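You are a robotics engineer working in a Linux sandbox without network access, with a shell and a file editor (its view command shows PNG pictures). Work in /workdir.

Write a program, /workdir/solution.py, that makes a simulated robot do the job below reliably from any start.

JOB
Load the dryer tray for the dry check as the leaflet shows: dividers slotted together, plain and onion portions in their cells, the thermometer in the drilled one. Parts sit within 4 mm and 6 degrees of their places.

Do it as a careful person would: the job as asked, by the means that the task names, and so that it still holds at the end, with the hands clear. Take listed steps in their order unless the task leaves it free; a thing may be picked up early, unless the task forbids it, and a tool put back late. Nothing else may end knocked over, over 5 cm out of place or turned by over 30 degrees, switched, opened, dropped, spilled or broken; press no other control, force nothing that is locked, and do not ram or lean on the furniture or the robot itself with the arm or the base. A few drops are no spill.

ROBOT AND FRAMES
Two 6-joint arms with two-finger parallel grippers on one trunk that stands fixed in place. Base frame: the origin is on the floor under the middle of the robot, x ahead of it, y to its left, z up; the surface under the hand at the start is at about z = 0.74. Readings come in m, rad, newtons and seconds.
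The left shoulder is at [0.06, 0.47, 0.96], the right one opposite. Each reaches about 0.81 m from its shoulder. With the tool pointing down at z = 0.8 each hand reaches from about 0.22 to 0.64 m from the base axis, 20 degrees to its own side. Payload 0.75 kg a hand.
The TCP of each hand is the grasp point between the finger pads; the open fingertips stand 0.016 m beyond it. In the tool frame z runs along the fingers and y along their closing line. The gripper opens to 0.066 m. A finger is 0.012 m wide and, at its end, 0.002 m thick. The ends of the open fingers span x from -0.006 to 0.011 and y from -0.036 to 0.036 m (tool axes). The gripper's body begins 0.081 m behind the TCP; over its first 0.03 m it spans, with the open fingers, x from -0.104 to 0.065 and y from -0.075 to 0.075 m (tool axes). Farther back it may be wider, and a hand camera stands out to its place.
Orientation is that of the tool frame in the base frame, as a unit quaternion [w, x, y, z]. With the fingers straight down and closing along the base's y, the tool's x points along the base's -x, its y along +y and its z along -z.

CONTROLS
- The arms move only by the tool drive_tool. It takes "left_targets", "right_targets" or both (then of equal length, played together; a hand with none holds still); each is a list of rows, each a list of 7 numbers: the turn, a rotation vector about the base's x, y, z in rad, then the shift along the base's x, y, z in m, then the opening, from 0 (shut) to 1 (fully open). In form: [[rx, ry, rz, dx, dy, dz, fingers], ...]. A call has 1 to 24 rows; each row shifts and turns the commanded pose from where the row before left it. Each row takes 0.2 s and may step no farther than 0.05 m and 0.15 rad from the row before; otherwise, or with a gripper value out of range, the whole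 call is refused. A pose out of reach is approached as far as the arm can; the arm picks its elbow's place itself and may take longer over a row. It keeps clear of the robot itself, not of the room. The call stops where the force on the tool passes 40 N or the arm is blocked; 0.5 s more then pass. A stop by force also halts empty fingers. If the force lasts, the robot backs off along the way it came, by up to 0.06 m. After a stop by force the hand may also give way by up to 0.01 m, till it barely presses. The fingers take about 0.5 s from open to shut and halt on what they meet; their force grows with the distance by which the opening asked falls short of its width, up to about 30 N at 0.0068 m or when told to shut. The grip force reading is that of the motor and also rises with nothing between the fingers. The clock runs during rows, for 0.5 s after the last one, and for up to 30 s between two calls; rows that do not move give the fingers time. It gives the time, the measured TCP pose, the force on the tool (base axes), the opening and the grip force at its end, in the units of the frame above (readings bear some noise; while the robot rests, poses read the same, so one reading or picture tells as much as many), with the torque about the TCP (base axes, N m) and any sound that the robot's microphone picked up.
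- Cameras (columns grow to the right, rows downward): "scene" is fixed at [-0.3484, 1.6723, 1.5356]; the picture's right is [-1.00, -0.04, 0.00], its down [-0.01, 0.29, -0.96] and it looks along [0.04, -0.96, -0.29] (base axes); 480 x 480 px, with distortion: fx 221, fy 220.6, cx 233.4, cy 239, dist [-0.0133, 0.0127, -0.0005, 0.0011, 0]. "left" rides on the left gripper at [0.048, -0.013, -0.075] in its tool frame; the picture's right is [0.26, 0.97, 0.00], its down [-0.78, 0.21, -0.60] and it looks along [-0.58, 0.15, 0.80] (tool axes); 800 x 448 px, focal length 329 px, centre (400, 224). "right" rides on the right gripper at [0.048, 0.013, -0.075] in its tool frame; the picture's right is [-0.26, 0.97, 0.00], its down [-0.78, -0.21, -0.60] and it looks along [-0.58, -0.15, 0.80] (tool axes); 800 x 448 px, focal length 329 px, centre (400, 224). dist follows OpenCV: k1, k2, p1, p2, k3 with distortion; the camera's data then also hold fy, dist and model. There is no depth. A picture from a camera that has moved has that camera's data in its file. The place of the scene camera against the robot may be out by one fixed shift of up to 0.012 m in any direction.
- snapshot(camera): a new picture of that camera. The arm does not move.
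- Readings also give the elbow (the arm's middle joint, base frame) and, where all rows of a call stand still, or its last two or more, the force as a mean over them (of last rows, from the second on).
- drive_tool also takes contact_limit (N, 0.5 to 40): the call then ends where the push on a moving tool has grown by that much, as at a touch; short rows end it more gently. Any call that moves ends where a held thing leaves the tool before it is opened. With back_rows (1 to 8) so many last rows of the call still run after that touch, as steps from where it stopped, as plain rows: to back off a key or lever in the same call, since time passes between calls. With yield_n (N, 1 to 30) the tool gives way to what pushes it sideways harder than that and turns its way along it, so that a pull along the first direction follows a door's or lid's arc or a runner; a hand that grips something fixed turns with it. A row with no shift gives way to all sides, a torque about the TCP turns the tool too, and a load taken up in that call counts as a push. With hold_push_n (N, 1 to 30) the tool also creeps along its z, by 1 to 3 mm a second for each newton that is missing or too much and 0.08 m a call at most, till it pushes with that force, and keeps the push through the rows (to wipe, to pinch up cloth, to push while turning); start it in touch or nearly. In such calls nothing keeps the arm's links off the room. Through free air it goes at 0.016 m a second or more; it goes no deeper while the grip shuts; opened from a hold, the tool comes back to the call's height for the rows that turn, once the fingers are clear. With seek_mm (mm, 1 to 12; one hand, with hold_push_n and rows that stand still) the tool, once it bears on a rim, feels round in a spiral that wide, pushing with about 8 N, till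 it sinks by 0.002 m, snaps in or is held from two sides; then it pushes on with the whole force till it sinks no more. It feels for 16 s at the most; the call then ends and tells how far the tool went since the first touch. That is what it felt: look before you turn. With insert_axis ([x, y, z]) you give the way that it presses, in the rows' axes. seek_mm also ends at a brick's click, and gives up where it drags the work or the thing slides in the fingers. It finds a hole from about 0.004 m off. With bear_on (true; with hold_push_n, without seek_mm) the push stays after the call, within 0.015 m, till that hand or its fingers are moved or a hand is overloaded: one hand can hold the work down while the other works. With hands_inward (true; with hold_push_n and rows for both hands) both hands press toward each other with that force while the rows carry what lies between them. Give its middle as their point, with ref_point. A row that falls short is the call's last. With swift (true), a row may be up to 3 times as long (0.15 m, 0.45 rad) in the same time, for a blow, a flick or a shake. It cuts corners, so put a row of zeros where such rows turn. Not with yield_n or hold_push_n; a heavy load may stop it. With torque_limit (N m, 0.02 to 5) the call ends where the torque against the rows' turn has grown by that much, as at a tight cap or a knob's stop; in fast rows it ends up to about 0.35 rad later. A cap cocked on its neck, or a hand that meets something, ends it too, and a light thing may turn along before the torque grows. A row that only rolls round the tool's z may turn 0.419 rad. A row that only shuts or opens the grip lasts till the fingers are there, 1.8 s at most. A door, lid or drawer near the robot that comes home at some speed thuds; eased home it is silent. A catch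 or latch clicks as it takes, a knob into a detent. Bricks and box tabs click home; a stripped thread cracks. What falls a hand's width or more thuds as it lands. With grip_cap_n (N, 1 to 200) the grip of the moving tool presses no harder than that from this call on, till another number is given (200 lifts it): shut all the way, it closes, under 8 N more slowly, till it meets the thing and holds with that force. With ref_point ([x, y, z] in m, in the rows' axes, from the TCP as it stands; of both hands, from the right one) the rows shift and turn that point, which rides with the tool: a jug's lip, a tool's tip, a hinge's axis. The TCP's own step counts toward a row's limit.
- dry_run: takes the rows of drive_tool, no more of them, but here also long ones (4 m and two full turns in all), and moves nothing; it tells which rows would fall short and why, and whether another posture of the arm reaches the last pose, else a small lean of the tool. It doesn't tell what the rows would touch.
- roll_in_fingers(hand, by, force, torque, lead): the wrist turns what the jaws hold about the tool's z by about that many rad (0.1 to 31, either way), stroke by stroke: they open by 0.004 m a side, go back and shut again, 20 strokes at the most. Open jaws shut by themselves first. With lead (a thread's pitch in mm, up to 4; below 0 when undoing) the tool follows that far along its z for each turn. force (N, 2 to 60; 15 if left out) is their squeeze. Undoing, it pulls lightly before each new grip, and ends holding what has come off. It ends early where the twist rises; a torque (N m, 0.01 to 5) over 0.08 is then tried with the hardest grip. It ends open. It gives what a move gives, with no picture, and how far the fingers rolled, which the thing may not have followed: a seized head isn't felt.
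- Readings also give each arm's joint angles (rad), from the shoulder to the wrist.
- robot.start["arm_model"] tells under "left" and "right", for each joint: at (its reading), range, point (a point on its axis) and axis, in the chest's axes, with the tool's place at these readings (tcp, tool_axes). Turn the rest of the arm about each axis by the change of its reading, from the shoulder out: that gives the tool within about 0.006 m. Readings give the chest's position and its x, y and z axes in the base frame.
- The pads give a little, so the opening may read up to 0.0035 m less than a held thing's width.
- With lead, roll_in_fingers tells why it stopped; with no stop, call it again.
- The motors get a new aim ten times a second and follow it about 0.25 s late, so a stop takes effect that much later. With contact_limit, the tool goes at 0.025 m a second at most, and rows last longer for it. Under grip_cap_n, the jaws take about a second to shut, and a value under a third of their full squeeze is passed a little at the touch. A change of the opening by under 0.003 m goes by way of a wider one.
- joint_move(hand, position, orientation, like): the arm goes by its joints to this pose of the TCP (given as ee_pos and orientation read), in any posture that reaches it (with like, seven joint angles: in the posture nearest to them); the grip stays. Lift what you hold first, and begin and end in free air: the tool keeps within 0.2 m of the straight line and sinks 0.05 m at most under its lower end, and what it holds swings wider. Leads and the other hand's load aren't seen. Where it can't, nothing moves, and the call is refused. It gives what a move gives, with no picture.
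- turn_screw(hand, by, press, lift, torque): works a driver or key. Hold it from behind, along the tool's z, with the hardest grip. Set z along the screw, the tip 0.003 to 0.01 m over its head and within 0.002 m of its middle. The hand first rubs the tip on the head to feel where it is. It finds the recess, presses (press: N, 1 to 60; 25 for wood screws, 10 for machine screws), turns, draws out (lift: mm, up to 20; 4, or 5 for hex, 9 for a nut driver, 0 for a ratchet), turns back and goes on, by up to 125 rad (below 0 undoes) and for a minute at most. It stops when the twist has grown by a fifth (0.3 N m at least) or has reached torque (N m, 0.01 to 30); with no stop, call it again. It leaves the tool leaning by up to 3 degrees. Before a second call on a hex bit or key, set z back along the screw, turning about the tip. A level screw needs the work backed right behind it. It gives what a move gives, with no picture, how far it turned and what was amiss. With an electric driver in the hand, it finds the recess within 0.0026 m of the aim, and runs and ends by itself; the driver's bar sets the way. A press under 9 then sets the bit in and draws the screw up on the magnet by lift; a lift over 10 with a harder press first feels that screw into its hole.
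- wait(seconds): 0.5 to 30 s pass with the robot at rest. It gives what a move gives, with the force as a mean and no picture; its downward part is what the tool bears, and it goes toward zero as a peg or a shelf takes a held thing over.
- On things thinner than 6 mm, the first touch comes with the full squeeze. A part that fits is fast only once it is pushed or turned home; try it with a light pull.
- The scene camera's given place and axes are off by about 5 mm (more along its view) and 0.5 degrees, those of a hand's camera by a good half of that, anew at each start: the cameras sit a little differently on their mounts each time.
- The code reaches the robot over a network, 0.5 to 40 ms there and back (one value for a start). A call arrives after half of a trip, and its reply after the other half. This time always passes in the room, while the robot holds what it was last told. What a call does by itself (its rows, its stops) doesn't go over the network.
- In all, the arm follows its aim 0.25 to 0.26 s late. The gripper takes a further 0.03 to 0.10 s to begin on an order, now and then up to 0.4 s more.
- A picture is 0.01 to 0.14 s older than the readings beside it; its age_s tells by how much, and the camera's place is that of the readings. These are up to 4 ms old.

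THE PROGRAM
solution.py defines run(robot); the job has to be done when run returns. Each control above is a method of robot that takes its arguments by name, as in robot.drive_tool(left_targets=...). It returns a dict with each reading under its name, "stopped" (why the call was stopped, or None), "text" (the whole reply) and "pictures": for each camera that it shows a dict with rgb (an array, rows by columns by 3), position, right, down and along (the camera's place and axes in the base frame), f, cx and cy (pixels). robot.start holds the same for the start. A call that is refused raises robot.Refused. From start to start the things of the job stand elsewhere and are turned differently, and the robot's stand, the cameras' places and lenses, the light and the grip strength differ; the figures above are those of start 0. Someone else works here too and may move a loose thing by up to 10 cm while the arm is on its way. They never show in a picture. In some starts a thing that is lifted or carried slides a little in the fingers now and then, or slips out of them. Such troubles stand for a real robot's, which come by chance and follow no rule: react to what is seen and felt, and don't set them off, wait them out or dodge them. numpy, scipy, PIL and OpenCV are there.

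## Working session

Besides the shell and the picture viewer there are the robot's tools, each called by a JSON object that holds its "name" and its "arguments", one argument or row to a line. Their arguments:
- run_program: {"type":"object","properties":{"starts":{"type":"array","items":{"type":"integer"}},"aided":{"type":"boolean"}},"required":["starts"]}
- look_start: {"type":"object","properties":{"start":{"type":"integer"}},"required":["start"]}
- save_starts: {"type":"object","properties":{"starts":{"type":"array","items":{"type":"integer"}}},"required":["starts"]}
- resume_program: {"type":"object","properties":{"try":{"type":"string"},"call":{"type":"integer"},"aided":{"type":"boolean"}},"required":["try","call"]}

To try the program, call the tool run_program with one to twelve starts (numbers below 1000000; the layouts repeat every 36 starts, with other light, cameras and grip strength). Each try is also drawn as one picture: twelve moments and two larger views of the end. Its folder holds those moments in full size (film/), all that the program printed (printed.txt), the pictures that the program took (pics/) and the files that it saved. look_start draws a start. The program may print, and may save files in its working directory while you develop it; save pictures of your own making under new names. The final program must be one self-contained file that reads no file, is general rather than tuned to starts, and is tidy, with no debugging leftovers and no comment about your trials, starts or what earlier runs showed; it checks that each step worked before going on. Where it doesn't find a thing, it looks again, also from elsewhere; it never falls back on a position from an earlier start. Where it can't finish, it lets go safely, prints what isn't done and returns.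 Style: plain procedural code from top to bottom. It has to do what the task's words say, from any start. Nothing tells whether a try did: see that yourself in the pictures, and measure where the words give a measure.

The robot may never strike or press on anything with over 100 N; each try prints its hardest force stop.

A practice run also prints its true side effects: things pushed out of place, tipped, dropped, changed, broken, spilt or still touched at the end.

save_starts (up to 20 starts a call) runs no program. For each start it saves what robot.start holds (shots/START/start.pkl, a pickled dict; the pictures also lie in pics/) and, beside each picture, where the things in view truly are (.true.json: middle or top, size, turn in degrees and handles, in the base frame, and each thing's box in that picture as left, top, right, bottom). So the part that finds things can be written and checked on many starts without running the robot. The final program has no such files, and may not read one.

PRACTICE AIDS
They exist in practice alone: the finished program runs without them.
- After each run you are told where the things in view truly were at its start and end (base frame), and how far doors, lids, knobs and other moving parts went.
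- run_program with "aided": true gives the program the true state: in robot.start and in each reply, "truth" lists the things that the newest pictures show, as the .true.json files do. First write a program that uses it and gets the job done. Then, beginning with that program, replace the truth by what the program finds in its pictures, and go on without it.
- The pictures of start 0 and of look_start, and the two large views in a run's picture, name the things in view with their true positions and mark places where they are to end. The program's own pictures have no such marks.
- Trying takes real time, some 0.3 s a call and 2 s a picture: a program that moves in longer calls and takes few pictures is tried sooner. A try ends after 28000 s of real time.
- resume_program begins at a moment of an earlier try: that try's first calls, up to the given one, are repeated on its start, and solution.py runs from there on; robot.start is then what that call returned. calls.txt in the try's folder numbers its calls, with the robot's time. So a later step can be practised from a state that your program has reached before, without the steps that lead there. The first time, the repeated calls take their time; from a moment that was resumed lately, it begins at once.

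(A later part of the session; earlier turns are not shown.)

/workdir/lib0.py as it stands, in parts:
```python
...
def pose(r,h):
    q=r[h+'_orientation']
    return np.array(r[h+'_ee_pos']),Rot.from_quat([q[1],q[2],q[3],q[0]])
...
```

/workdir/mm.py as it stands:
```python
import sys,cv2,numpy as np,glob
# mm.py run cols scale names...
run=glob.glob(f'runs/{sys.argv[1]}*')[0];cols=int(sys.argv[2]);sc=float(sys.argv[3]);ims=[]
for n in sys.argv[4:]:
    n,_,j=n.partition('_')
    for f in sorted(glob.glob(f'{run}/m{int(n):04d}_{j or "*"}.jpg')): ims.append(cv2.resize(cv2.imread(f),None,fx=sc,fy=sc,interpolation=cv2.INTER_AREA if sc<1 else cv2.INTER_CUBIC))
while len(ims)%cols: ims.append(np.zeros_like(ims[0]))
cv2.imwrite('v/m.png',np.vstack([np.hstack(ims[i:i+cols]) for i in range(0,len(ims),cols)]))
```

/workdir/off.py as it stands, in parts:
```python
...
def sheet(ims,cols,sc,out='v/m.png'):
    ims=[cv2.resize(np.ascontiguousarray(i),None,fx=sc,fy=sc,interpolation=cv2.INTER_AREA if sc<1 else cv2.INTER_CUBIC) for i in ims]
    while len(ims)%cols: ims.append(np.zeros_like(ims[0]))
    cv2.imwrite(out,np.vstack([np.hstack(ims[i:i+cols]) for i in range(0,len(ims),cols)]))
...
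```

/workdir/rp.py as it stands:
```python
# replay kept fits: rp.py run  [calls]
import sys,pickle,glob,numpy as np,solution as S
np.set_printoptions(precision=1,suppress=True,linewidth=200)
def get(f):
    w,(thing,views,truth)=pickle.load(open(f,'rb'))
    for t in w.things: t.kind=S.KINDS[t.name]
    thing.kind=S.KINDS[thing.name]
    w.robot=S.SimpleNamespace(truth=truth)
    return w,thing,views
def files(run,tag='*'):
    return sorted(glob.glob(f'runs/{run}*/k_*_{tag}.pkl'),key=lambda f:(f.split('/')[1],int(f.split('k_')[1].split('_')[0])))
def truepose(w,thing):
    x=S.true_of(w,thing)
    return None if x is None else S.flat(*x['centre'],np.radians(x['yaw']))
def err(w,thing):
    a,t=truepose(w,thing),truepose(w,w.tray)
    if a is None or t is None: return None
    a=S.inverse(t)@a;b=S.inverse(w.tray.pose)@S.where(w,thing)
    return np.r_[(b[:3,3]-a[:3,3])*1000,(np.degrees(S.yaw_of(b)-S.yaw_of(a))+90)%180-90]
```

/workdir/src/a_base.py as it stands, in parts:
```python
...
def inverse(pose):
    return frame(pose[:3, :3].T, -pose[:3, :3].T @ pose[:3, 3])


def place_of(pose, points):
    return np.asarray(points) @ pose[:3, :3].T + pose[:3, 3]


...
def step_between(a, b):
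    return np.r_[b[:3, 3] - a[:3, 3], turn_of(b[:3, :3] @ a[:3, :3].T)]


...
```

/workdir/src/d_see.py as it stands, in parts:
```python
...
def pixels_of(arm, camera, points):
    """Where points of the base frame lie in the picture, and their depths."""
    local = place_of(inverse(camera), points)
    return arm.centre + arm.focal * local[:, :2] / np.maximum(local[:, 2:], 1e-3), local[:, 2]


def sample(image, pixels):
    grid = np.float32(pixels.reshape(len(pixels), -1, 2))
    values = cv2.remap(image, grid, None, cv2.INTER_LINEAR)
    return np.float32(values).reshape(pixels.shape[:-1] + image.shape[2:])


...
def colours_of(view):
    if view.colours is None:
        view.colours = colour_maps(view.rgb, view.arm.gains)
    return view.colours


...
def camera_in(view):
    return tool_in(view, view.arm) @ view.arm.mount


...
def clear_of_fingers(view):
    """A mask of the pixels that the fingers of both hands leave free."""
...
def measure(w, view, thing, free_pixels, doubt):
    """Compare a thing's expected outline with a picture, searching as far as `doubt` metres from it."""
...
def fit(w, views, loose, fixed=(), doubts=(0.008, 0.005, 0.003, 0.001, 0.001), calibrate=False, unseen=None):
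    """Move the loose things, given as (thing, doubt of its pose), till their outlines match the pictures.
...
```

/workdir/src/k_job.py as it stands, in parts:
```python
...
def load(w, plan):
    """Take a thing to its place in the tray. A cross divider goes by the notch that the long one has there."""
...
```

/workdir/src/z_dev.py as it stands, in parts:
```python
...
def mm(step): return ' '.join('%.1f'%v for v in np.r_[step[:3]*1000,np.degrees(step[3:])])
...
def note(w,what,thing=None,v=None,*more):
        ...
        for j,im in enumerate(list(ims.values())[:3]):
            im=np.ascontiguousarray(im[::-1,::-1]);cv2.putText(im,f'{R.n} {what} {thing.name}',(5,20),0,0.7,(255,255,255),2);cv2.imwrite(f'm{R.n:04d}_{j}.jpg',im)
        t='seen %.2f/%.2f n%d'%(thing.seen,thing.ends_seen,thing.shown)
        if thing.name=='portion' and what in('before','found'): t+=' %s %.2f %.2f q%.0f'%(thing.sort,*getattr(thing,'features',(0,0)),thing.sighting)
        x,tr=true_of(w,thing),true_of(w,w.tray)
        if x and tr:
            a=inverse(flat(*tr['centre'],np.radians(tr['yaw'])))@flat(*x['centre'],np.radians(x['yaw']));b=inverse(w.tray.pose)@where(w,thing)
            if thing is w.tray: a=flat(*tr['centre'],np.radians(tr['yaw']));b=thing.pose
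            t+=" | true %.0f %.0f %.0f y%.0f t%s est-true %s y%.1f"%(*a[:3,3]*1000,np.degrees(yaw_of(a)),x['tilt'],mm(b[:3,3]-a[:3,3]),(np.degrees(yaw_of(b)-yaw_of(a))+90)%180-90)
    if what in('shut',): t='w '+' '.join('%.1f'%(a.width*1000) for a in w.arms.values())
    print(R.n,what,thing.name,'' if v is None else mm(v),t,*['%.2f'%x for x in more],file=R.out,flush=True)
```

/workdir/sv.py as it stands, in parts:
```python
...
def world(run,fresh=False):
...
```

```bash
cd /workdir && grep -v -E "checkpoint|aslant|level|^[0-9]+ (things)" runs/019_start53/notes.txt | sed -e 's/ 0\.0/ 0/g; s/ -0\.0/ 0/g; s/est-true/e/; s/seen //; s/| true/|/' | cut -c1-125 | awk '{n=$1+0; if (n>0) last=n; if (last>=140) print}' | grep -v -E "^[0-9]+ (down|shut)"
```

```text
146 held cross 0.1 0.5 -0.4 -0.1 0 0 0.78/0.97 n165 | -148 1 28 y-90 t0 e -3.0 -2.7 -0.2 y-0.0
152 entry cross 2.4 0.3 -7.8 
153 lower cross -1.2 1.8 -8.0 
156 held cross 0.5 0.1 0.5 0 0 0 0.73/0.92 n169 | -148 4 32 y-90 t0 e -2.0 -0.1 -1.0 y-0.4
158 entry cross -0.5 0.4 -16.4 
159 lower cross 0.6 0.8 0 
164 placed cross -2.6 -1.6 -0.1 0 0 0.3 0.79/0.74 n224 | -147 -2 1 y-89 t0 e -1.1 -1.1 -0.9 y-0.5
195 inspect tray-home 3.1 -0.9 0.1 0 0 -0.2 0.51
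   long 0 0 off 0.2 0.3 -0.2 y0.2 0.74/0.95 ok true 1.0 1.0 0.5
   cross -150.0 0 off 2.9 -0.1 -0.3 y0.5 0.92/0.96 BAD true 3.0 -1.6 0.5
   cross -50.0 0 off 2.7 0.8 -0.3 y-0.3 0.84/0.91 ok true 3.0 1.2 0.5
   cross 50.0 0 off -1.8 0.4 -0.2 y-0.4 0.38/0.85 ok true 1.0 1.9 0.5
   cross 150.0 0 off -1.5 1.6 -0.3 y0.0 0.79/0.91 ok 
195 == plan cross left lean-5 off17 yaw179 cost 0.8 from 530.4 171.3 759.0 gap inf wanted 089
199 before cross -0.4 -1.0 0 0 0 0.1 0.77/0.95 n160 | -147 -2 1 y-89 t0 e 0 1.4 -0.8 y-0.6
204 slid cross 0.4 0.3 2.4 
208 slid to cross -0.2 -0.8 0 0 0 -0.1 0.95/0.95 n148 | -149 -2 1 y-89 t0 e -0.6 1.2 -0.5 y-1.1
239 inspect tray-home 2.4 -0.4 0.1 0 0 -0.4 0.57
   long 0 0 off -0.5 1.4 -0.4 y0.4 0.85/0.95 ok true -1.0 1.0 0.5
   cross -150.0 0 off 1.4 -0.5 0 y0.2 0.93/0.97 ok true 1.0 -1.6 0.5
   cross -50.0 0 off 1.4 1.3 -0.3 y-0.2 0.88/0.90 ok true 1.0 1.1 0.5
   cross 50.0 0 off 0.1 2.1 -0.3 y-0.4 0.78/0.80 ok true -1.0 1.9 0.5
   cross 150.0 0 off -2.9 2.4 -0.2 y0.4 0.71/0.94 BAD 
239 == plan cross right lean-5 off-17 yaw179 cost 0.7 from 528.4 -122.4 759.1 gap inf wanted 088
243 before cross -0.4 1.5 0 0 0 0.1 0.63/0.95 n137 | 148 3 1 y-89 t0 e -0.6 -0.1 -0.7 y-0.7
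248 slid cross 0 0 -1.2 
252 slid to cross -2.9 1.1 0 0 0 -0.2 0.90/0.94 n128 | 149 1 1 y-90 t0 e 1.0 -0.6 -0.5 y-0.0
283 inspect tray-home 2.6 -0.2 0.1 0 0 -0.3 0.58
   long 0 0 off 1.1 0.3 -0.6 y-0.2 0.83/0.96 ok true 1.0 0 0.5
   cross -150.0 0 off 2.8 -0.2 0.1 y-0.1 0.87/0.96 ok true 3.0 -1.6 0.5
   cross -50.0 0 off 1.6 0.8 -0.2 y0.1 0.86/0.95 ok true 1.0 0.1 0.5
   cross 50.0 0 off 0.1 2.1 -0.3 y-0.4 0.57/0.83 ok true -1.0 0.9 0.5
   cross 150.0 0 off -1.8 0.1 0 y-0.2 0.81/0.94 ok 
283 == plan plain left lean20 off8 yaw-90 cost 1.2 from 671.7 378.2 755.9 gap inf wanted 088
286 before portion -0.9 0.4 0 0 0 -0.2 0.93/0.96 n70 plain 04 0.95 q10 | -356 135 -2 y85 t6 e 0.8 2.7 -0.9 y-0.8
293 held portion 0.1 0.1 -1.3 0.1 -0.4 0 0.88/0.95 n36 | -99 47 33 y0 t1 e -0.6 0.4 -0.4 y-0.3
297 entry portion -0.4 0.3 -21.2 
298 lower portion 1.1 0.1 -3.8 
302 placed portion -0.9 -0.6 -0.3 0 0 0.7 0.93/0.96 n70 | -99 44 4 y1 t0 e -0.1 1.3 -0.8 y-0.3
302 == plan plain left lean5 off0 yaw89 cost 0 from 460.6 408.9 759.1 gap inf wanted 088
305 before portion 0.4 0.3 0 0 0 0.2 0.94/0.97 n84 plain 04 0.94 q16 | -383 -76 1 y17 t0 e -0.9 3.1 -0.8 y-0.2
314 held portion -0.4 0.2 -0.3 0.1 -0.5 -0.1 0.76/0.70 n49 | -99 -49 32 y-179 t0 e 0.1 1.2 -0.7 y-0.9
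317 entry portion -0.1 0.8 -23.4 
318 lower portion 0.3 1.4 -1.3 
320 lower again portion 0.4 -0.7 -0.4 
324 placed portion -0.3 1.8 -0.4 0 0 1.4 0.76/0.78 n85 | -100 -49 4 y-179 t0 e -1.2 2.0 -0.9 y0.4
324 == plan plain left lean5 off0 yaw-90 cost 0 from 443.7 543.0 751.0 gap inf wanted 087
328 before portion -0.1 0.4 0 0 0 0.2 0.94/0.97 n84 plain 03 0.96 q9 | -516 -96 -7 y56 t0 e -1.3 4.3 -0.9 y-0.5
336 held portion -0.1 0.3 -0.4 0 0.3 0 0.88/0.95 n38 | -196 43 35 y1 t0 e -1.1 1.3 -1.1 y-1.0
338 entry portion 0.3 0.6 -21.3 
339 lower portion 0.4 -0.7 -1.0 
343 placed portion -0.1 -0.9 -0.4 0 0 -0.4 0.77/0.55 n69 | -199 45 4 y0 t0 e 0.7 1.9 -0.9 y-0.4
343 == plan plain left lean5 off0 yaw-90 cost 0 from 356.8 431.8 759.0 gap inf wanted 088
346 before portion -0.6 0.2 0 0 0 0.1 0.94/0.97 n84 plain 01 0.96 q10 | -403 -181 1 y88 t0 e -1.5 2.7 -0.9 y-0.6
354 held portion 0.1 0.2 0.1 0 0 0.1 0.88/0.94 n36 | -199 -47 35 y0 t0 e 0 1.4 -1.3 y-0.4
356 entry portion 0.7 0.1 -20.3 
357 lower portion -2.5 -0.3 -2.8 
359 lower again portion 0.9 -0.4 -0.3 
363 placed portion -1.1 0.4 -0.4 0 0 -0.3 0.89/0.80 n69 | -199 -48 4 y0 t0 e -0.2 0.9 -0.9 y-0.3
363 == plan onion none gap inf wanted 089
368 before tray -0.6 -0.3 0 0 0 0.3 0.78/0.79 n103 | 531 26 758 y-91 t0 e -2.8 -1.6 0.9 y0.4
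376 slid tray -0.7 -0.6 -1.8 
381 slid to tray 1.6 1.2 0 0 0 0.3 0.89/0.84 n124 | 443 27 758 y-90 t0 e -2.0 -1.8 0.9 y-0.4
381 == plan onion right lean25 off-8 yaw89 cost 2.0 from 543.9 -493.3 751.0 gap inf wanted 001
385 before portion -1.2 -0.8 0 0 0 0 0.93/0.96 n67 onion 0.91 0.97 q13 | 519 105 -7 y153 t0 e -0.4 0.1 -0.8 y1.1
393 held portion 0.8 -0.3 -2.1 0 0.4 0.1 0.83/0.89 n25 | -1 48 36 y179 t0 e 3.6 -0.8 1.0 y1.3
396 entry portion 0.4 -0.1 -20.0 
397 lower portion -2.4 -4.0 -13.6 
399 held portion -0.3 0 -1.5 -0.1 -0.5 -0.1 0.83/0.88 n24 | -5 48 32 y179 t3 e 4.7 -0.2 1.5 y1.0
401 entry portion 0.4 -0.6 -21.3 
402 lower portion -0.9 -2.0 -9.5 
404 held portion -2.9 0 -2.5 0 -1.9 0 0.76/0.88 n24 | -4 43 26 y179 t9 e 3.6 -0.8 3.3 y1.0
411 TROUBLE a move was stopped: stopped in row 2 (right hand): the force on the tool passed its limit at 40 N (the readings a
421 found portion  0.97/0.99 n263 onion 0.87 0.95 q25 | 515 101 -7 y154 t0 e 2.1 3.3 -0.8 y0.3
421 == plan onion right lean35 off0 yaw89 cost 2.2 from 540.6 -489.9 751.0 gap inf wanted 002
424 before portion -0.4 -1.3 0 0 0 0.2 0.93/0.96 n68 onion 0.87 0.95 q25 | 515 101 -7 y154 t0 e 3.2 2.9 -0.8 y0.5
432 held portion 3.0 0 0.5 -0.1 3.2 -0.1 0.77/0.86 n17 | -2 49 30 y180 t3 e 6.4 -1.1 1.4 y0.2
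433 entry portion -0.2 -0.7 -21.4 
434 lower portion -2.2 -2.1 -11.3 
436 held portion -2.8 0.1 -1.0 -0.1 -1.2 -0.1 0.81/0.89 n21 | -8 47 27 y180 t6 e 5.7 -1.7 2.8 y-0.3
440 entry portion -0.9 -0.5 -20.3 
441 lower portion -0.3 -3.1 -13.4 
443 held portion -1.1 0 0 -0.1 -0.6 0 0.81/0.88 n22 | -5 45 25 y180 t6 e 6.0 -1.4 3.1 y0.3
447 entry portion 0.6 0.6 -19.4 
448 lower portion -2.1 -4.8 -14.4 
450 held portion -0.2 0.1 -0.1 -0.1 -0.2 0 0.81/0.88 n21 | -8 47 24 y180 t6 e 6.8 -1.4 3.6 y0.3
451 entry portion -0.6 0.2 -23.5 
452 lower portion -0.7 -3.3 -15.0 
457 TROUBLE the portion does not go down into its place 
467 found portion  0.98/0.99 n256 onion 0.87 0.95 q25 | 509 98 -7 y154 t0 e 4.5 1.4 -0.8 y0.9
467 == plan onion right lean35 off-8 yaw89 cost 2.4 from 537.7 -483.5 751.0 gap inf wanted 002
470 before portion 0.1 -0.3 0 0 0 -0.2 0.92/0.95 n61 onion 0.87 0.95 q25 | 509 98 -7 y154 t0 e 4.6 1.6 -0.8 y0.7
478 held portion 0.7 -0.1 -1.9 0 0.9 0.1 0.81/0.89 n22 | -7 50 36 y180 t0 e 6.3 -1.5 1.1 y0.3
480 entry portion 0.2 -0.6 -21.9 
481 lower portion -0.8 -0.8 -2.1 
485 placed portion 2.0 5.9 -0.4 0 0 -0.1 0.92/0.92 n54 | -7 49 4 y179 t0 e 1.1 -0.5 -0.9 y0.9
485 == plan onion left lean15 off0 yaw-90 cost 0.1 from 490.2 36.0 762.0 gap inf wanted 002
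488 before portion 0.6 -4.8 0 0 0 0.1 0.93/0.95 n68 onion 0.87 0.95 q25 | -7 49 4 y179 t0 e 3.3 -0.7 -0.9 y1.2
494 slid portion 0.4 -0.6 1.3 
498 slid to portion -0.2 1.2 0 0 0 -0.2 0.89/0.87 n70 | -1 47 4 y180 t0 e 2.7 -0.9 -0.5 y0.3
498 == plan onion right lean10 off0 yaw89 cost 0 from 536.5 -375.1 759.1 gap inf wanted 003
501 before portion -0.5 0 0 0 0 -0.2 0.94/0.96 n75 onion 0.88 1.01 q15 | 401 97 1 y81 t0 e 1.6 2.4 -0.7 y0.9
510 held portion 1.7 -0.1 -1.1 0 0.3 0.1 0.60/0.83 n25 | -2 -43 31 y179 t0 e 5.7 -1.2 0.7 y0.6
514 entry portion 0 0.7 -19.6 
515 lower portion -2.1 -4.9 -14.3 
517 held portion 0.1 0 -1.2 0 -0.2 0 0.61/0.83 n26 | -5 -45 30 y180 t3 e 6.2 -1.8 1.5 y-0.1
520 entry portion 0.4 0.8 -20.2 
521 lower portion -3.1 -4.4 -14.9 
523 held portion -1.1 0 -1.3 0 -0.9 0.1 0.63/0.86 n25 | -5 -47 30 y180 t6 e 4.7 -1.4 3.2 y0.3
525 entry portion 0.1 0.8 -21.3 
526 lower portion -0.4 -2.6 -10.7 
528 held portion -1.2 -0.1 -1.9 0 -1.6 0.1 0.66/0.88 n24 | -5 -46 22 y180 t10 e 4.4 -1.2 4.5 y-0.5
532 entry portion 0.6 0.1 -19.8 
533 lower portion -0.9 -3.6 -12.4 
538 TROUBLE the portion does not go down into its place 
547 found portion  0.98/0.99 n261 onion 0.95 0.98 q42 | 398 98 1 y82 t0 e 3.6 -0.9 -0.9 y0.4
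```

```bash
cd /workdir && python mm.py 019_start53 2 1 393 432 510 488 && python - <<'E'
import os
os.environ['OMP_NUM_THREADS']='1'
import rp,solution as S,numpy as np
for f in rp.files('019_start53'):
    n=int(f.split('k_')[1].split('_')[0])
    if 'inspect' in f: continue
    w,thing,views=rp.get(f)
    t=rp.truepose(w,w.tray)
    if t is not None and (n>280 or n<60): print(n,f.split('_')[-1],thing.name,[v.arm.name for v in views],S.mm(S.step_between(t,w.tray.pose)),'| slack',S.mm(views[0].slack))
E
```

```text
34 before.pkl long ['left', 'right'] -2.3 -1.8 0.7 -0.0 0.0 -0.5 | slack -0.3 0.3 -0.2 0.1 0.1 -0.0
42 held.pkl long ['left', 'right'] -2.2 -1.7 0.7 -0.0 0.0 -0.5 | slack -0.0 -0.0 0.2 0.0 0.0 0.0
52 placed.pkl long ['left', 'right'] -1.8 -0.7 0.7 -0.0 0.0 -0.4 | slack -0.1 0.1 -0.2 0.2 0.1 0.0
55 before.pkl cross ['right'] -1.8 -0.7 0.7 -0.0 0.0 -0.4 | slack -0.0 -0.0 0.7 0.1 0.1 0.0
286 before.pkl portion ['left'] -2.7 -1.0 0.8 0.0 0.0 0.2 | slack 0.0 -0.0 -0.7 0.0 -0.0 0.0
293 held.pkl portion ['left'] -2.6 -1.1 0.8 0.0 0.0 0.2 | slack -0.0 0.0 -0.4 -0.3 0.1 -0.0
302 placed.pkl portion ['left'] -2.8 -1.4 0.8 0.0 0.0 0.2 | slack -0.0 -0.0 -0.4 -0.1 0.1 -0.0
305 before.pkl portion ['left'] -2.8 -1.4 0.8 0.0 0.0 0.2 | slack -0.0 -0.0 -0.7 0.0 0.0 -0.0
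314 held.pkl portion ['left'] -3.4 -1.7 0.9 0.0 0.0 0.2 | slack 0.0 0.0 -0.3 -0.1 0.1 0.0
324 placed.pkl portion ['left'] -3.8 -1.7 0.8 0.0 0.0 0.1 | slack 0.0 -0.0 0.3 -0.1 0.1 0.0
328 before.pkl portion ['left'] -3.8 -1.7 0.8 0.0 0.0 0.1 | slack 0.0 -0.0 -0.9 0.0 0.0 -0.0
336 held.pkl portion ['left'] -2.8 -2.4 0.9 0.0 0.0 0.1 | slack -0.0 0.0 -1.0 -0.3 0.2 -0.0
343 placed.pkl portion ['left'] -2.9 -1.1 0.9 0.0 0.0 0.1 | slack 0.0 -0.0 -1.0 -0.1 0.1 0.0
346 before.pkl portion ['left'] -2.9 -1.1 0.9 0.0 0.0 0.1 | slack 0.0 -0.0 -0.7 0.0 0.0 -0.0
354 held.pkl portion ['left'] -2.3 -1.0 0.9 0.0 0.0 0.2 | slack -0.0 -0.0 -0.5 0.0 -0.0 -0.0
363 placed.pkl portion ['left'] -2.2 -1.3 0.9 0.0 0.0 0.1 | slack -0.0 0.0 -0.6 -0.1 -0.2 -0.0
368 before.pkl tray ['left', 'right'] -2.8 -1.6 0.9 0.0 0.0 0.4 | slack -0.0 0.2 -0.5 -0.0 0.0 -0.0
381 slid.pkl tray ['left', 'right'] -2.0 -1.8 0.9 0.0 0.0 -0.4 | slack -0.1 0.1 -0.5 -0.0 0.1 0.0
385 before.pkl portion ['right'] -2.0 -1.8 0.9 0.0 0.0 -0.4 | slack 0.0 0.0 -0.4 0.0 -0.0 -0.0
393 held.pkl portion ['right'] -1.6 -0.2 0.9 0.0 0.0 -0.6 | slack -0.0 -0.0 -0.9 0.2 0.1 0.0
399 held.pkl portion ['right'] -2.9 0.8 0.9 0.0 0.0 -0.8 | slack 0.0 -0.0 0.4 -0.1 -0.2 0.0
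404 held.pkl portion ['right'] -1.9 1.3 0.9 0.0 0.0 -0.7 | slack -0.0 -0.0 0.4 -0.0 -0.1 -0.0
421 found.pkl portion ['right', 'right', 'right'] -1.9 1.3 0.9 0.0 0.0 -0.7 | slack 0.1 -0.0 -0.2 -0.0 -0.1 -0.0
424 before.pkl portion ['right'] -1.9 1.3 0.9 0.0 0.0 -0.7 | slack 0.0 0.0 -0.6 0.0 0.0 -0.0
432 held.pkl portion ['right'] -1.8 2.2 0.9 0.0 0.0 -0.5 | slack -0.0 -0.0 -0.1 0.1 -0.1 -0.0
436 held.pkl portion ['right'] -1.8 2.5 0.9 0.0 0.0 -0.4 | slack -0.0 -0.0 -0.3 0.0 -0.1 -0.0
443 held.pkl portion ['right'] -1.6 3.3 0.9 0.0 0.0 -0.4 | slack -0.0 -0.0 -0.1 0.1 -0.1 0.0
450 held.pkl portion ['right'] -1.6 3.6 0.9 0.0 0.0 -0.5 | slack 0.0 -0.0 -0.1 0.1 -0.1 0.0
467 found.pkl portion ['right', 'right', 'right'] -1.6 3.6 0.9 0.0 0.0 -0.5 | slack 0.1 -0.0 -0.1 -0.0 -0.1 0.0
470 before.pkl portion ['right'] -1.6 3.6 0.9 0.0 0.0 -0.5 | slack -0.0 0.0 -0.4 0.0 0.0 0.0
478 held.pkl portion ['right'] -1.5 3.9 0.9 0.0 0.0 -0.5 | slack -0.0 -0.0 0.0 0.1 -0.1 -0.0
485 placed.pkl portion ['right'] -2.3 3.4 0.9 0.0 0.0 -0.4 | slack 0.0 -0.0 -0.2 0.3 0.2 -0.0
488 before.pkl portion ['left'] -1.5 1.0 0.9 0.0 0.0 -0.6 | slack -0.0 0.1 0.4 0.2 -0.1 0.0
498 slid.pkl portion ['left'] -1.4 1.8 0.9 0.0 0.0 -0.9 | slack -0.0 -0.0 0.1 0.1 -0.1 0.0
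501 before.pkl portion ['right'] -1.4 1.8 0.9 0.0 0.0 -0.9 | slack 0.0 0.0 -0.4 0.0 -0.0 0.0
510 held.pkl portion ['right'] -2.0 2.7 0.9 0.0 0.0 -0.4 | slack 0.0 -0.0 -1.0 0.2 -0.0 -0.0
517 held.pkl portion ['right'] -1.3 2.6 0.9 0.0 0.0 -0.4 | slack -0.0 0.0 -0.7 0.2 -0.0 0.0
523 held.pkl portion ['right'] -0.8 2.6 0.9 0.0 0.0 -0.5 | slack -0.0 -0.0 -0.7 0.1 -0.0 0.0
528 held.pkl portion ['right'] -1.2 2.7 0.9 0.0 0.0 -0.4 | slack 0.0 -0.0 -0.7 0.2 -0.0 -0.0
547 found.pkl portion ['right', 'right', 'right'] -1.2 2.7 0.9 0.0 0.0 -0.4 | slack 0.1 0.1 -0.2 0.1 -0.1 0.0
```

View /workdir/v/m.png

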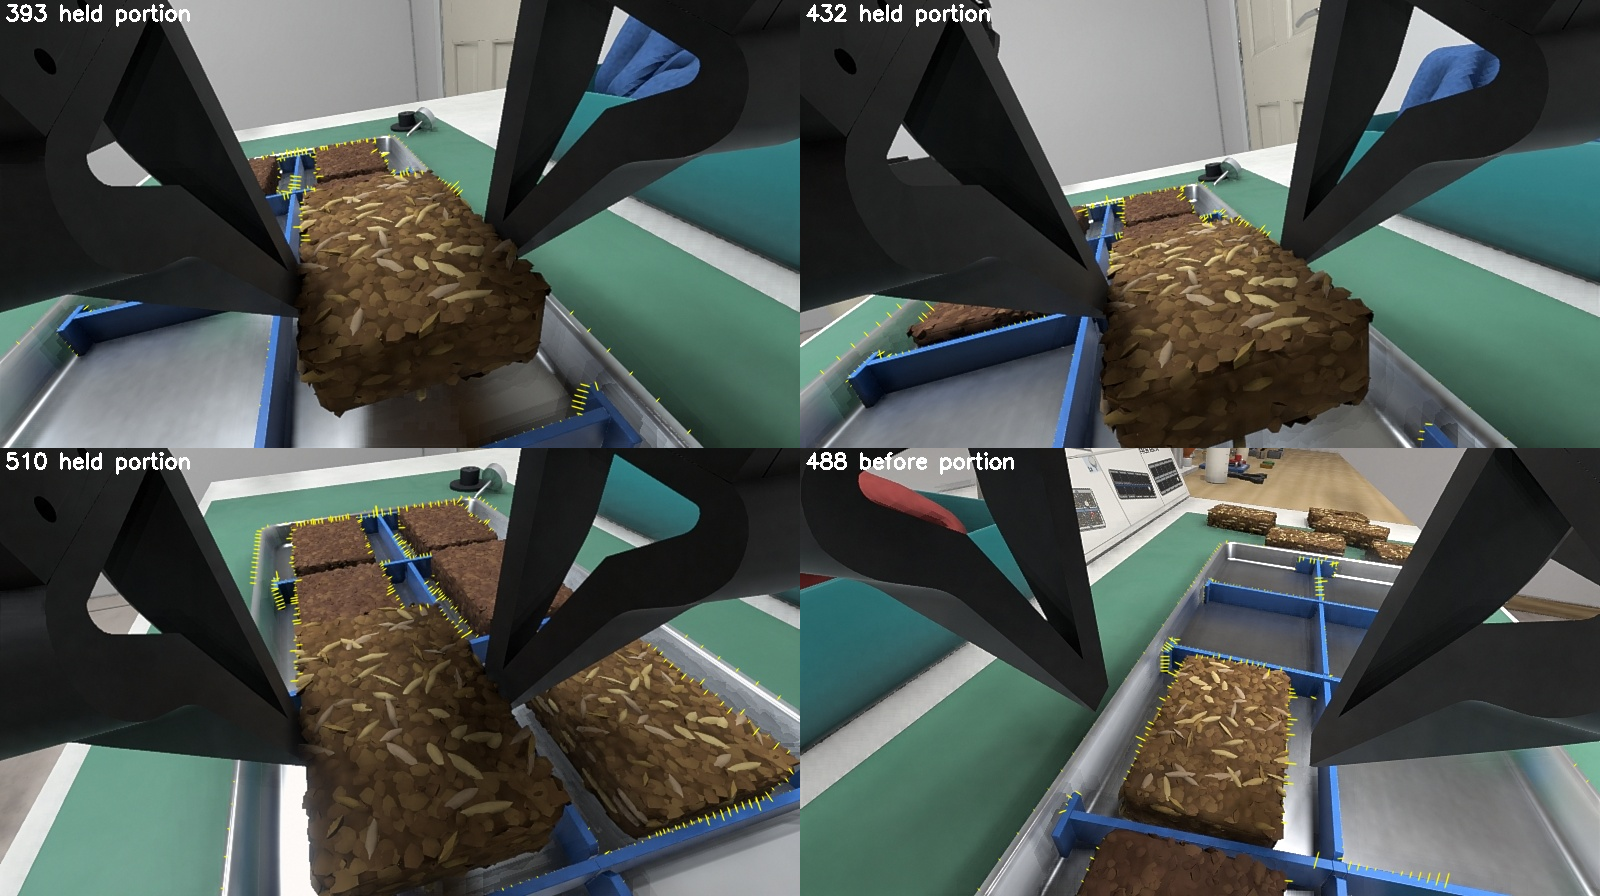

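```bash
cd /workdir && export OMP_NUM_THREADS=1 OPENBLAS_NUM_THREADS=1 && cat > q1.py <<'E'
import rp,solution as S,numpy as np,cv2,off
# rectified side view of the long divider around its notches, from the close views
rows=[]
for run in ('019_start37','019_start53','017_start37','017_start53'):
  for f in rp.files(run,'before')[:1]+rp.files(run,'placed')[:1]:
    w,thing,views=rp.get(f)
    if thing.name!='long': continue
    S.fit(w,views,[(thing,S.LYING)],doubts=(0.002,0.001,0.001))
    for v in views:
        m=S.measure(w,v,thing,S.clear_of_fingers(v),0.002)
        cam=S.camera_in(v);eye=S.place_of(S.inverse(thing.pose),cam[:3,3])
        # gaps of edges whose normal is lengthwise
        nx=m.slopes[:,:3]@thing.pose[:3,0]
        rays=np.c_[(m.pixels-v.arm.centre)/v.arm.focal,np.ones(len(nx))]@cam[:3,:3].T@thing.pose[:3,:3]
        t=-eye[1]/rays[:,1];P=eye+t[:,None]*rays
        out=[]
        for x in(-.15,-.05,.05,.15):
            r=[]
            for s in(-1,1):
                k=m.clear&(np.abs(P[:,0]-x)<.008)&(nx*s>.4)
                r.append('%5.1f(%d)'%(np.median(m.gaps[k]/nx[k])*1000,k.sum()) if k.any() else '    -   ')
            out.append(' '.join(r))
        print(run[:3],f.split('_')[-2],v.arm.name[0],'eye',S.mm(eye),'|',' | '.join(out))
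E
python q1.py; python - <<'E'
import json,glob
for f in sorted(glob.glob('shots/0/pics/*.true.json'))[:1]:
    j=json.load(open(f))
    for t in (j if isinstance(j,list) else j['things']): print({k:v for k,v in t.items() if k!='box'})
E
```

```text
019 35 l eye 262.9 10.1 126.5 |     -        -    |     -        -    |     -        -    |     -        -   
019 35 r eye -300.0 12.8 118.4 |     -        -    |     -        -    |   0.1(1)     -    |     -        -   
019 50 l eye 267.4 13.6 145.0 |     -        -    |     -        -    |     -        -    |     -        -   
019 50 r eye -302.4 14.4 137.4 |     -        -    |     -        -    |     -        -    |     -        -   
019 34 l eye 253.1 11.8 127.1 |     -        -    |     -        -    |     -        -    |  -0.1(1)     -   
019 34 r eye -253.3 13.8 132.0 |     -        -    |     -        -    |     -        -    |     -        -   
019 52 l eye 256.0 13.5 153.3 |     -        -    |     -        -    |     -        -    |     -        -   
019 52 r eye -254.7 13.3 155.2 |     -        -    |     -        -    |     -        -    |     -        -   
017 35 l eye 263.5 10.8 126.2 |     -        -    |     -        -    |     -        -    |     -        -   
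017 35 r eye -300.0 13.4 117.9 |     -        -    |     -        -    |     -        -    |     -        -   
017 50 l eye 267.6 10.9 144.9 |     -        -    |     -        -    |     -        -    |     -        -   
017 50 r eye -299.8 13.5 141.0 |     -        -    |     -        -    |     -        -    |     -        -   
017 34 l eye 253.7 12.2 127.4 |     -        -    |     -        -    |     -        -    |     -        -   
017 34 r eye -253.1 12.8 132.3 |     -        -    |     -        -    |     -        -    |     -        -   
017 51 l eye 254.6 13.9 144.8 |     -        -    |     -        -    |     -        -    |     -        -   
017 51 r eye -251.4 10.7 155.0 |     -        -    |     -        -    |     -        -    |     -        -   
{'name': 'dryer tray', 'centre': [0.579, -0.03, 0.758], 'size': [0.52, 0.204, 0.021], 'yaw': -90.0, 'tilt': 0, 'foot_top_z': [0.748, 0.769]}
{'name': 'long divider', 'centre': [0.431, -0.03, 0.756], 'size': [0.498, 0.04, 0.016], 'yaw': -90.0, 'tilt': 0, 'foot_top_z': [0.748, 0.764]}
{'name': 'cross divider', 'centre': [0.348, 0.085, 0.756], 'size': [0.183, 0.016, 0.016], 'yaw': -90.0, 'tilt': 0, 'foot_top_z': [0.748, 0.764]}
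{'name': 'cross divider', 'centre': [0.348, -0.145, 0.756], 'size': [0.183, 0.016, 0.016], 'yaw': -90.0, 'tilt': 0, 'foot_top_z': [0.748, 0.764]}
{'name': 'cross divider', 'centre': [0.388, 0.085, 0.756], 'size': [0.183, 0.016, 0.016], 'yaw': -90.0, 'tilt': 0, 'foot_top_z': [0.748, 0.764]}
{'name': 'cross divider', 'centre': [0.388, -0.145, 0.756], 'size': [0.183, 0.016, 0.016], 'yaw': -90.0, 'tilt': 0, 'foot_top_z': [0.748, 0.764]}
{'name': 'plain beef portion', 'centre': [0.431, 0.34, 0.759], 'size': [0.09, 0.058, 0.022], 'yaw': 91.0, 'tilt': 0, 'foot_top_z': [0.748, 0.77]}
{'name': 'plain beef portion', 'centre': [0.417, 0.454, 0.756], 'size': [0.09, 0.058, 0.022], 'yaw': 38.0, 'tilt': 6, 'foot_top_z': [0.739, 0.772]}
{'name': 'plain beef portion', 'centre': [0.539, 0.327, 0.759], 'size': [0.09, 0.058, 0.022], 'yaw': -87.0, 'tilt': 0, 'foot_top_z': [0.748, 0.77]}
{'name': 'plain beef portion', 'centre': [0.582, 0.453, 0.756], 'size': [0.09, 0.058, 0.022], 'yaw': -125.0, 'tilt': 6, 'foot_top_z': [0.739, 0.772]}
{'name': 'onion beef portion', 'centre': [0.386, -0.345, 0.759], 'size': [0.09, 0.058, 0.022], 'yaw': 3.0, 'tilt': 0, 'foot_top_z': [0.748, 0.77]}
{'name': 'onion beef portion', 'centre': [0.351, -0.501, 0.756], 'size': [0.09, 0.058, 0.022], 'yaw': -161.0, 'tilt': 8, 'foot_top_z': [0.739, 0.773]}
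{'name': 'onion beef portion', 'centre': [0.506, -0.345, 0.759], 'size': [0.09, 0.058, 0.022], 'yaw': -5.0, 'tilt': 0, 'foot_top_z': [0.748, 0.77]}
{'name': 'onion beef portion', 'centre': [0.508, -0.525, 0.751], 'size': [0.09, 0.058, 0.022], 'yaw': -159.0, 'tilt': 0, 'foot_top_z': [0.74, 0.762]}
{'name': 'onion beef portion', 'centre': [0.626, -0.345, 0.759], 'size': [0.09, 0.058, 0.022], 'yaw': 3.0, 'tilt': 0, 'foot_top_z': [0.748, 0.77]}
{'name': 'drilled onion portion', 'centre': [0.643, -0.489, 0.758], 'size': [0.09, 0.058, 0.022], 'yaw': -15.0, 'tilt': 10, 'foot_top_z': [0.74, 0.776]}
```

```bash
cd /workdir && export OMP_NUM_THREADS=1 OPENBLAS_NUM_THREADS=1 && cat > q1.py <<'E'
import sv,solution as S,numpy as np,cv2,off
ims=[]
for run in sv.RUNS:
    w,views=sv.world(run)
    thing=next(t for t in w.things if t.name=='long')
    xs=np.arange(-.26,.26,.00025);res={}
    for v in views:
        cam=S.camera_in(v);eye=S.place_of(S.inverse(thing.pose),cam[:3,3])
        P=S.place_of(thing.pose,np.c_[xs,0*xs,0*xs+.0062]);p,d=S.pixels_of(v.arm,cam,P)
        ok=(S.sample(S.clear_of_fingers(v),p)>250)&(d>.03);b=S.sample(S.colours_of(v)['blue'],p)/255
        for x in(-.15,-.05,.05,.15):
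            k=np.abs(xs-x)<.008
            ray=eye-(x,0,.006)
            if ok[k].all() and np.linalg.norm(ray)<.3 and abs(ray[1])>.5*abs(ray[2]) and abs(ray[0])<.7*abs(ray[1]):
                g=1-b[k]
                if g.max()>.7 and g[0]<.3 and g[-1]<.3: res.setdefault(x,[]).append((round(((xs[k]*g).sum()/g.sum())*1000,1),round(g.sum()*.25,1)))
    print(run,{k:[(float(a),float(b)) for a,b in v] for k,v in res.items()})
E
python q1.py
```

```text
010_start0 {0.15: [(147.8, 4.300000190734863)], -0.15: [(-147.8, 4.599999904632568)]}
010_start14 {0.05: [(48.8, 5.300000190734863)], 0.15: [(147.0, 4.599999904632568)]}
010_start15 {0.05: [(49.1, 5.300000190734863)], -0.15: [(-148.0, 5.400000095367432)]}
010_start17 {0.15: [(147.5, 3.5999999046325684)], -0.15: [(-147.5, 3.9000000953674316)]}
010_start22 {0.05: [(49.3, 3.5999999046325684)]}
010_start30 {0.15: [(147.2, 4.0)], -0.15: [(-147.3, 3.9000000953674316)]}
014_start1 {0.15: [(147.7, 4.400000095367432)], -0.15: [(-147.7, 4.800000190734863)]}
016_start37 {0.15: [(147.6, 4.699999809265137)], -0.15: [(-147.7, 5.199999809265137)]}
016_start53 {0.15: [(147.2, 3.700000047683716)], -0.15: [(-147.5, 4.0)]}
```

```bash
cd /workdir && cat src/t_leaf.py; ls runs; ls v | head -80; ls start0/pics; cat start0/pics/000_left.json | head -c 1500
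```

```text
def run(robot):
    robot=Spy(robot)
    w=SimpleNamespace(robot=robot,arms={h:new_arm(h,robot.start) for h in HANDS},things=[])
    for x,y,z,yaw,lean in [(0.6,-0.5,0.88,10,15),(0.665,-0.53,0.83,12,20),(0.665,-0.42,0.83,12,20),(0.66,-0.3,0.83,12,20),(0.66,-0.45,0.93,12,35),(0.64,-0.25,0.93,12,35)]:
        travel(w,{'right':flat(x,y,z,np.radians(yaw))@about(1,np.pi-np.radians(lean))},0)
        look(w,'right')
    robot.save()
002_start1
004_start0
005_start5
006_start3
007_start3
008_start5
009_start5
010_start0
010_start14
010_start15
010_start17
010_start22
010_start30
011_start1
012_start1
013_start1
014_start1
014_start17
015_start37
015_start53
016_start37
016_start53
017_start37
017_start53
018_start53
019_start37
019_start53
D_left.pkl
D_right.pkl
a.png
a.txt
b.png
b.txt
cal_010_start0.pkl
cal_010_start14.pkl
cal_010_start15.pkl
cal_010_start17.pkl
cal_010_start22.pkl
cal_010_start30.pkl
f00.png
f01.png
f02.png
f03.png
f04.png
f05.png
f06.png
f07.png
f08.png
f09.png
f10.png
f100.png
f101.png
f102.png
f103.png
f104.png
f105.png
f106.png
f107.png
f108.png
f109.png
f11.png
f110.png
f111.png
f112.png
f113.png
f114.png
f115.png
f116.png
f117.png
f118.png
f119.png
f12.png
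f120.png
f121.png
f122.png
f123.png
f124.png
f125.png
f126.png
f127.png
f128.png
f129.png
f13.png
f130.png
f131.png
f132.png
f133.png
f134.png
f135.png
f136.png
f137.png
f138.png
f139.png
f14.png
f15.png
f16.png
f17.png
f18.png
f19.png
f20.png
f21.png
f22.png
f23.png
f24.png
f25.png
f26.png
f27.png
000_left.json
000_left.png
000_right.json
000_right.png
000_scene.json
000_scene.png
{"position": [0.2784, 0.1206, 1.083], "right": [-0.253, 0.9674, 0.0103], "down": [0.7815, 0.1981, 0.5917], "along": [0.5704, 0.1578, -0.8062], "f": 329.3, "cx": 400.0, "cy": 224.0, "age_s": 0.107}
```

```bash
cd /workdir && for r in 007_start3 008_start5 009_start5 006_start3; do echo $r $(ls runs/$r/pics | tr '\n' ' ' | cut -c1-300); done; ls v | grep -v -E "^f[0-9]+" | tr '\n' ' '; ls *.py | tr '\n' ' '; grep -l -i "leaf" *.py
```

```text
007_start3 000_left.json 000_left.png 000_right.json 000_right.png 000_scene.json 000_scene.png 004_left.json 004_left.png 006_left.json 006_left.png 009_left.json 009_left.png 011_left.json 011_left.png 013_left.json 013_left.png 016_left.json 016_left.png 018_left.json 018_left.png 020_left.json 020_left.png
008_start5 000_left.json 000_left.png 000_right.json 000_right.png 000_scene.json 000_scene.png
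009_start5 000_left.json 000_left.png 000_right.json 000_right.png 000_scene.json 000_scene.png
006_start3 000_left.json 000_left.png 000_right.json 000_right.png 000_scene.json 000_scene.png 002_right.json 002_right.png 004_right.json 004_right.png 006_right.json 006_right.png 008_right.json 008_right.png 011_right.json 011_right.png 013_right.json 013_right.png 015_right.json 015_right.png 017_right.js
D_left.pkl D_right.pkl a.png a.txt b.png b.txt cal_010_start0.pkl cal_010_start14.pkl cal_010_start15.pkl cal_010_start17.pkl cal_010_start22.pkl cal_010_start30.pkl m.png m2.png p.png p1.png tops.pkl tops2.pkl w_010_start0.pkl w_010_start14.pkl w_010_start15.pkl w_010_start17.pkl w_010_start22.pkl w_010_start30.pkl w_014_start1.pkl w_016_start37.pkl w_016_start53.pkl an1.py an2.py an3.py col1.py ed.py exp1.py exp2.py fg1.py fg2.py fg3.py fg4.py fit1.py fit2.py fr1.py fr2.py fr3.py fr4.py fr5.py geo.py j1.py j2.py j3.py k2.py kin.py lib0.py mm.py mont.py o1.py o10.py o11.py o12.py o13.py o14.py o15.py o2.py o3.py o4.py o5.py o6.py o7.py o8.py o9.py off.py ov.py plot.py q1.py rp.py solution.py sv.py tab.py tab2.py tab3.py vis0.py solution.py
```

```bash
cd /workdir && for r in 002_start1 004_start0 005_start5; do echo $r $(ls runs/$r/pics | grep png | tr '\n' ' ' | cut -c1-400); done; python - <<'E'
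import cv2,glob,numpy as np,off
fs=[f for f in sorted(glob.glob('runs/005_start5/pics/*.png')) if '000_' not in f]
if len(fs)!=6: fs=[f for f in sorted(glob.glob('runs/004_start0/pics/*.png')) if '000_' not in f]
print(fs)
off.sheet([cv2.imread(f)[::-1,::-1] for f in fs[:6]],2,1)
E
```

```text
002_start1 000_left.png 000_right.png 000_scene.png
004_start0 000_left.png 000_right.png 000_scene.png 002_right.png 004_right.png 006_right.png 009_right.png 011_right.png 014_left.png 017_left.png
005_start5 000_left.png 000_right.png 000_scene.png 144_left.png 148_left.png 152_left.png 155_left.png 159_left.png 162_left.png 166_left.png 169_left.png 173_left.png 176_left.png 180_left.png 183_left.png 186_left.png 190_left.png 193_left.png 197_left.png 200_left.png 204_left.png 207_left.png 211_left.png 214_left.png 217_left.png 221_left.png 224_left.png 227_left.png 231_left.png 234_left.png 237_left
['runs/004_start0/pics/002_right.png', 'runs/004_start0/pics/004_right.png', 'runs/004_start0/pics/006_right.png', 'runs/004_start0/pics/009_right.png', 'runs/004_start0/pics/011_right.png', 'runs/004_start0/pics/014_left.png', 'runs/004_start0/pics/017_left.png']
```

View /workdir/v/m.png

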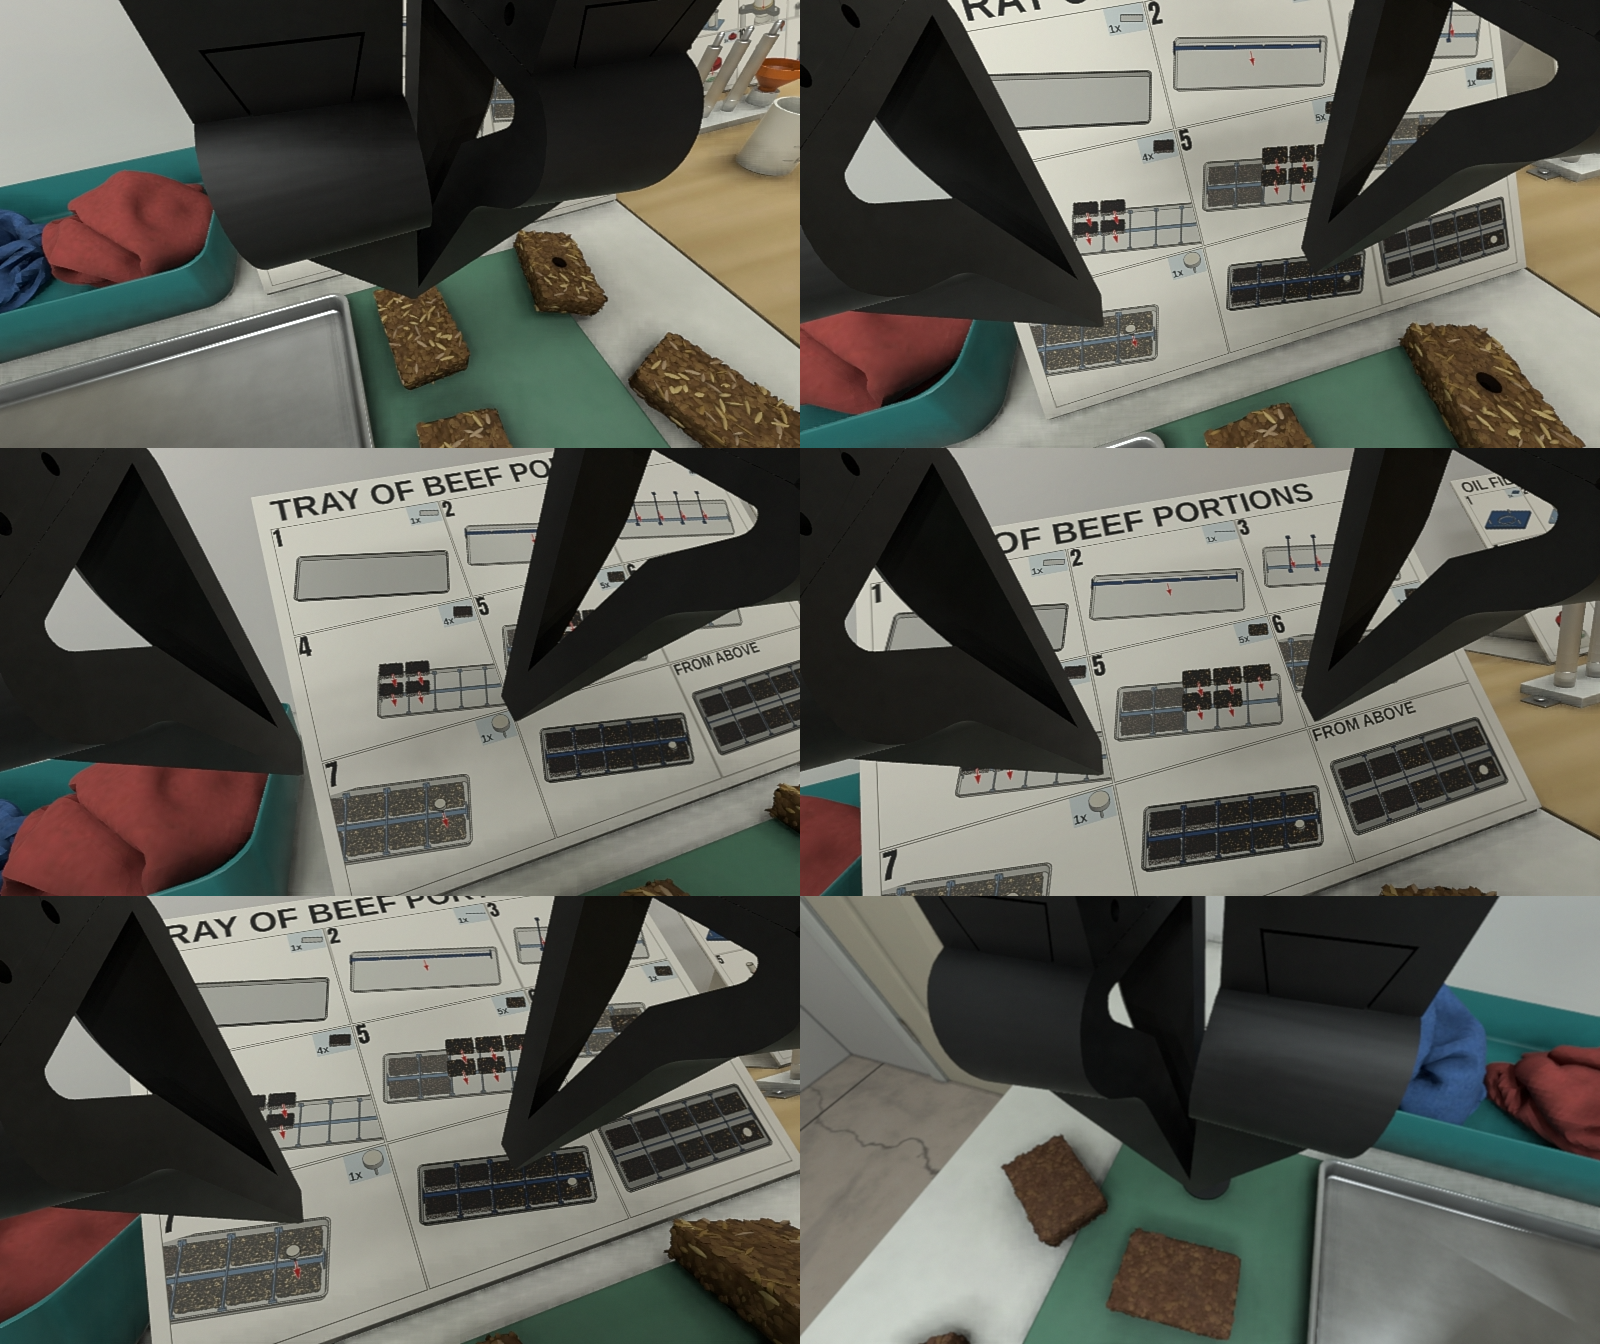

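```bash
cd /workdir && python - <<'E'
import cv2,glob,numpy as np,off
fs=[f for f in sorted(glob.glob('runs/006_start3/pics/*.png')) if '000_' not in f]
print(fs)
off.sheet([cv2.imread(f)[::-1,::-1] for f in fs[:6]],2,1)
E
```

```text
['runs/006_start3/pics/002_right.png', 'runs/006_start3/pics/004_right.png', 'runs/006_start3/pics/006_right.png', 'runs/006_start3/pics/008_right.png', 'runs/006_start3/pics/011_right.png', 'runs/006_start3/pics/013_right.png', 'runs/006_start3/pics/015_right.png', 'runs/006_start3/pics/017_right.png', 'runs/006_start3/pics/020_right.png', 'runs/006_start3/pics/022_right.png', 'runs/006_start3/pics/024_right.png', 'runs/006_start3/pics/026_right.png', 'runs/006_start3/pics/029_right.png', 'runs/006_start3/pics/031_right.png', 'runs/006_start3/pics/033_right.png', 'runs/006_start3/pics/036_right.png', 'runs/006_start3/pics/038_right.png', 'runs/006_start3/pics/040_right.png', 'runs/006_start3/pics/044_right.png', 'runs/006_start3/pics/046_right.png', 'runs/006_start3/pics/048_right.png', 'runs/006_start3/pics/050_right.png', 'runs/006_start3/pics/052_right.png', 'runs/006_start3/pics/055_right.png']
```

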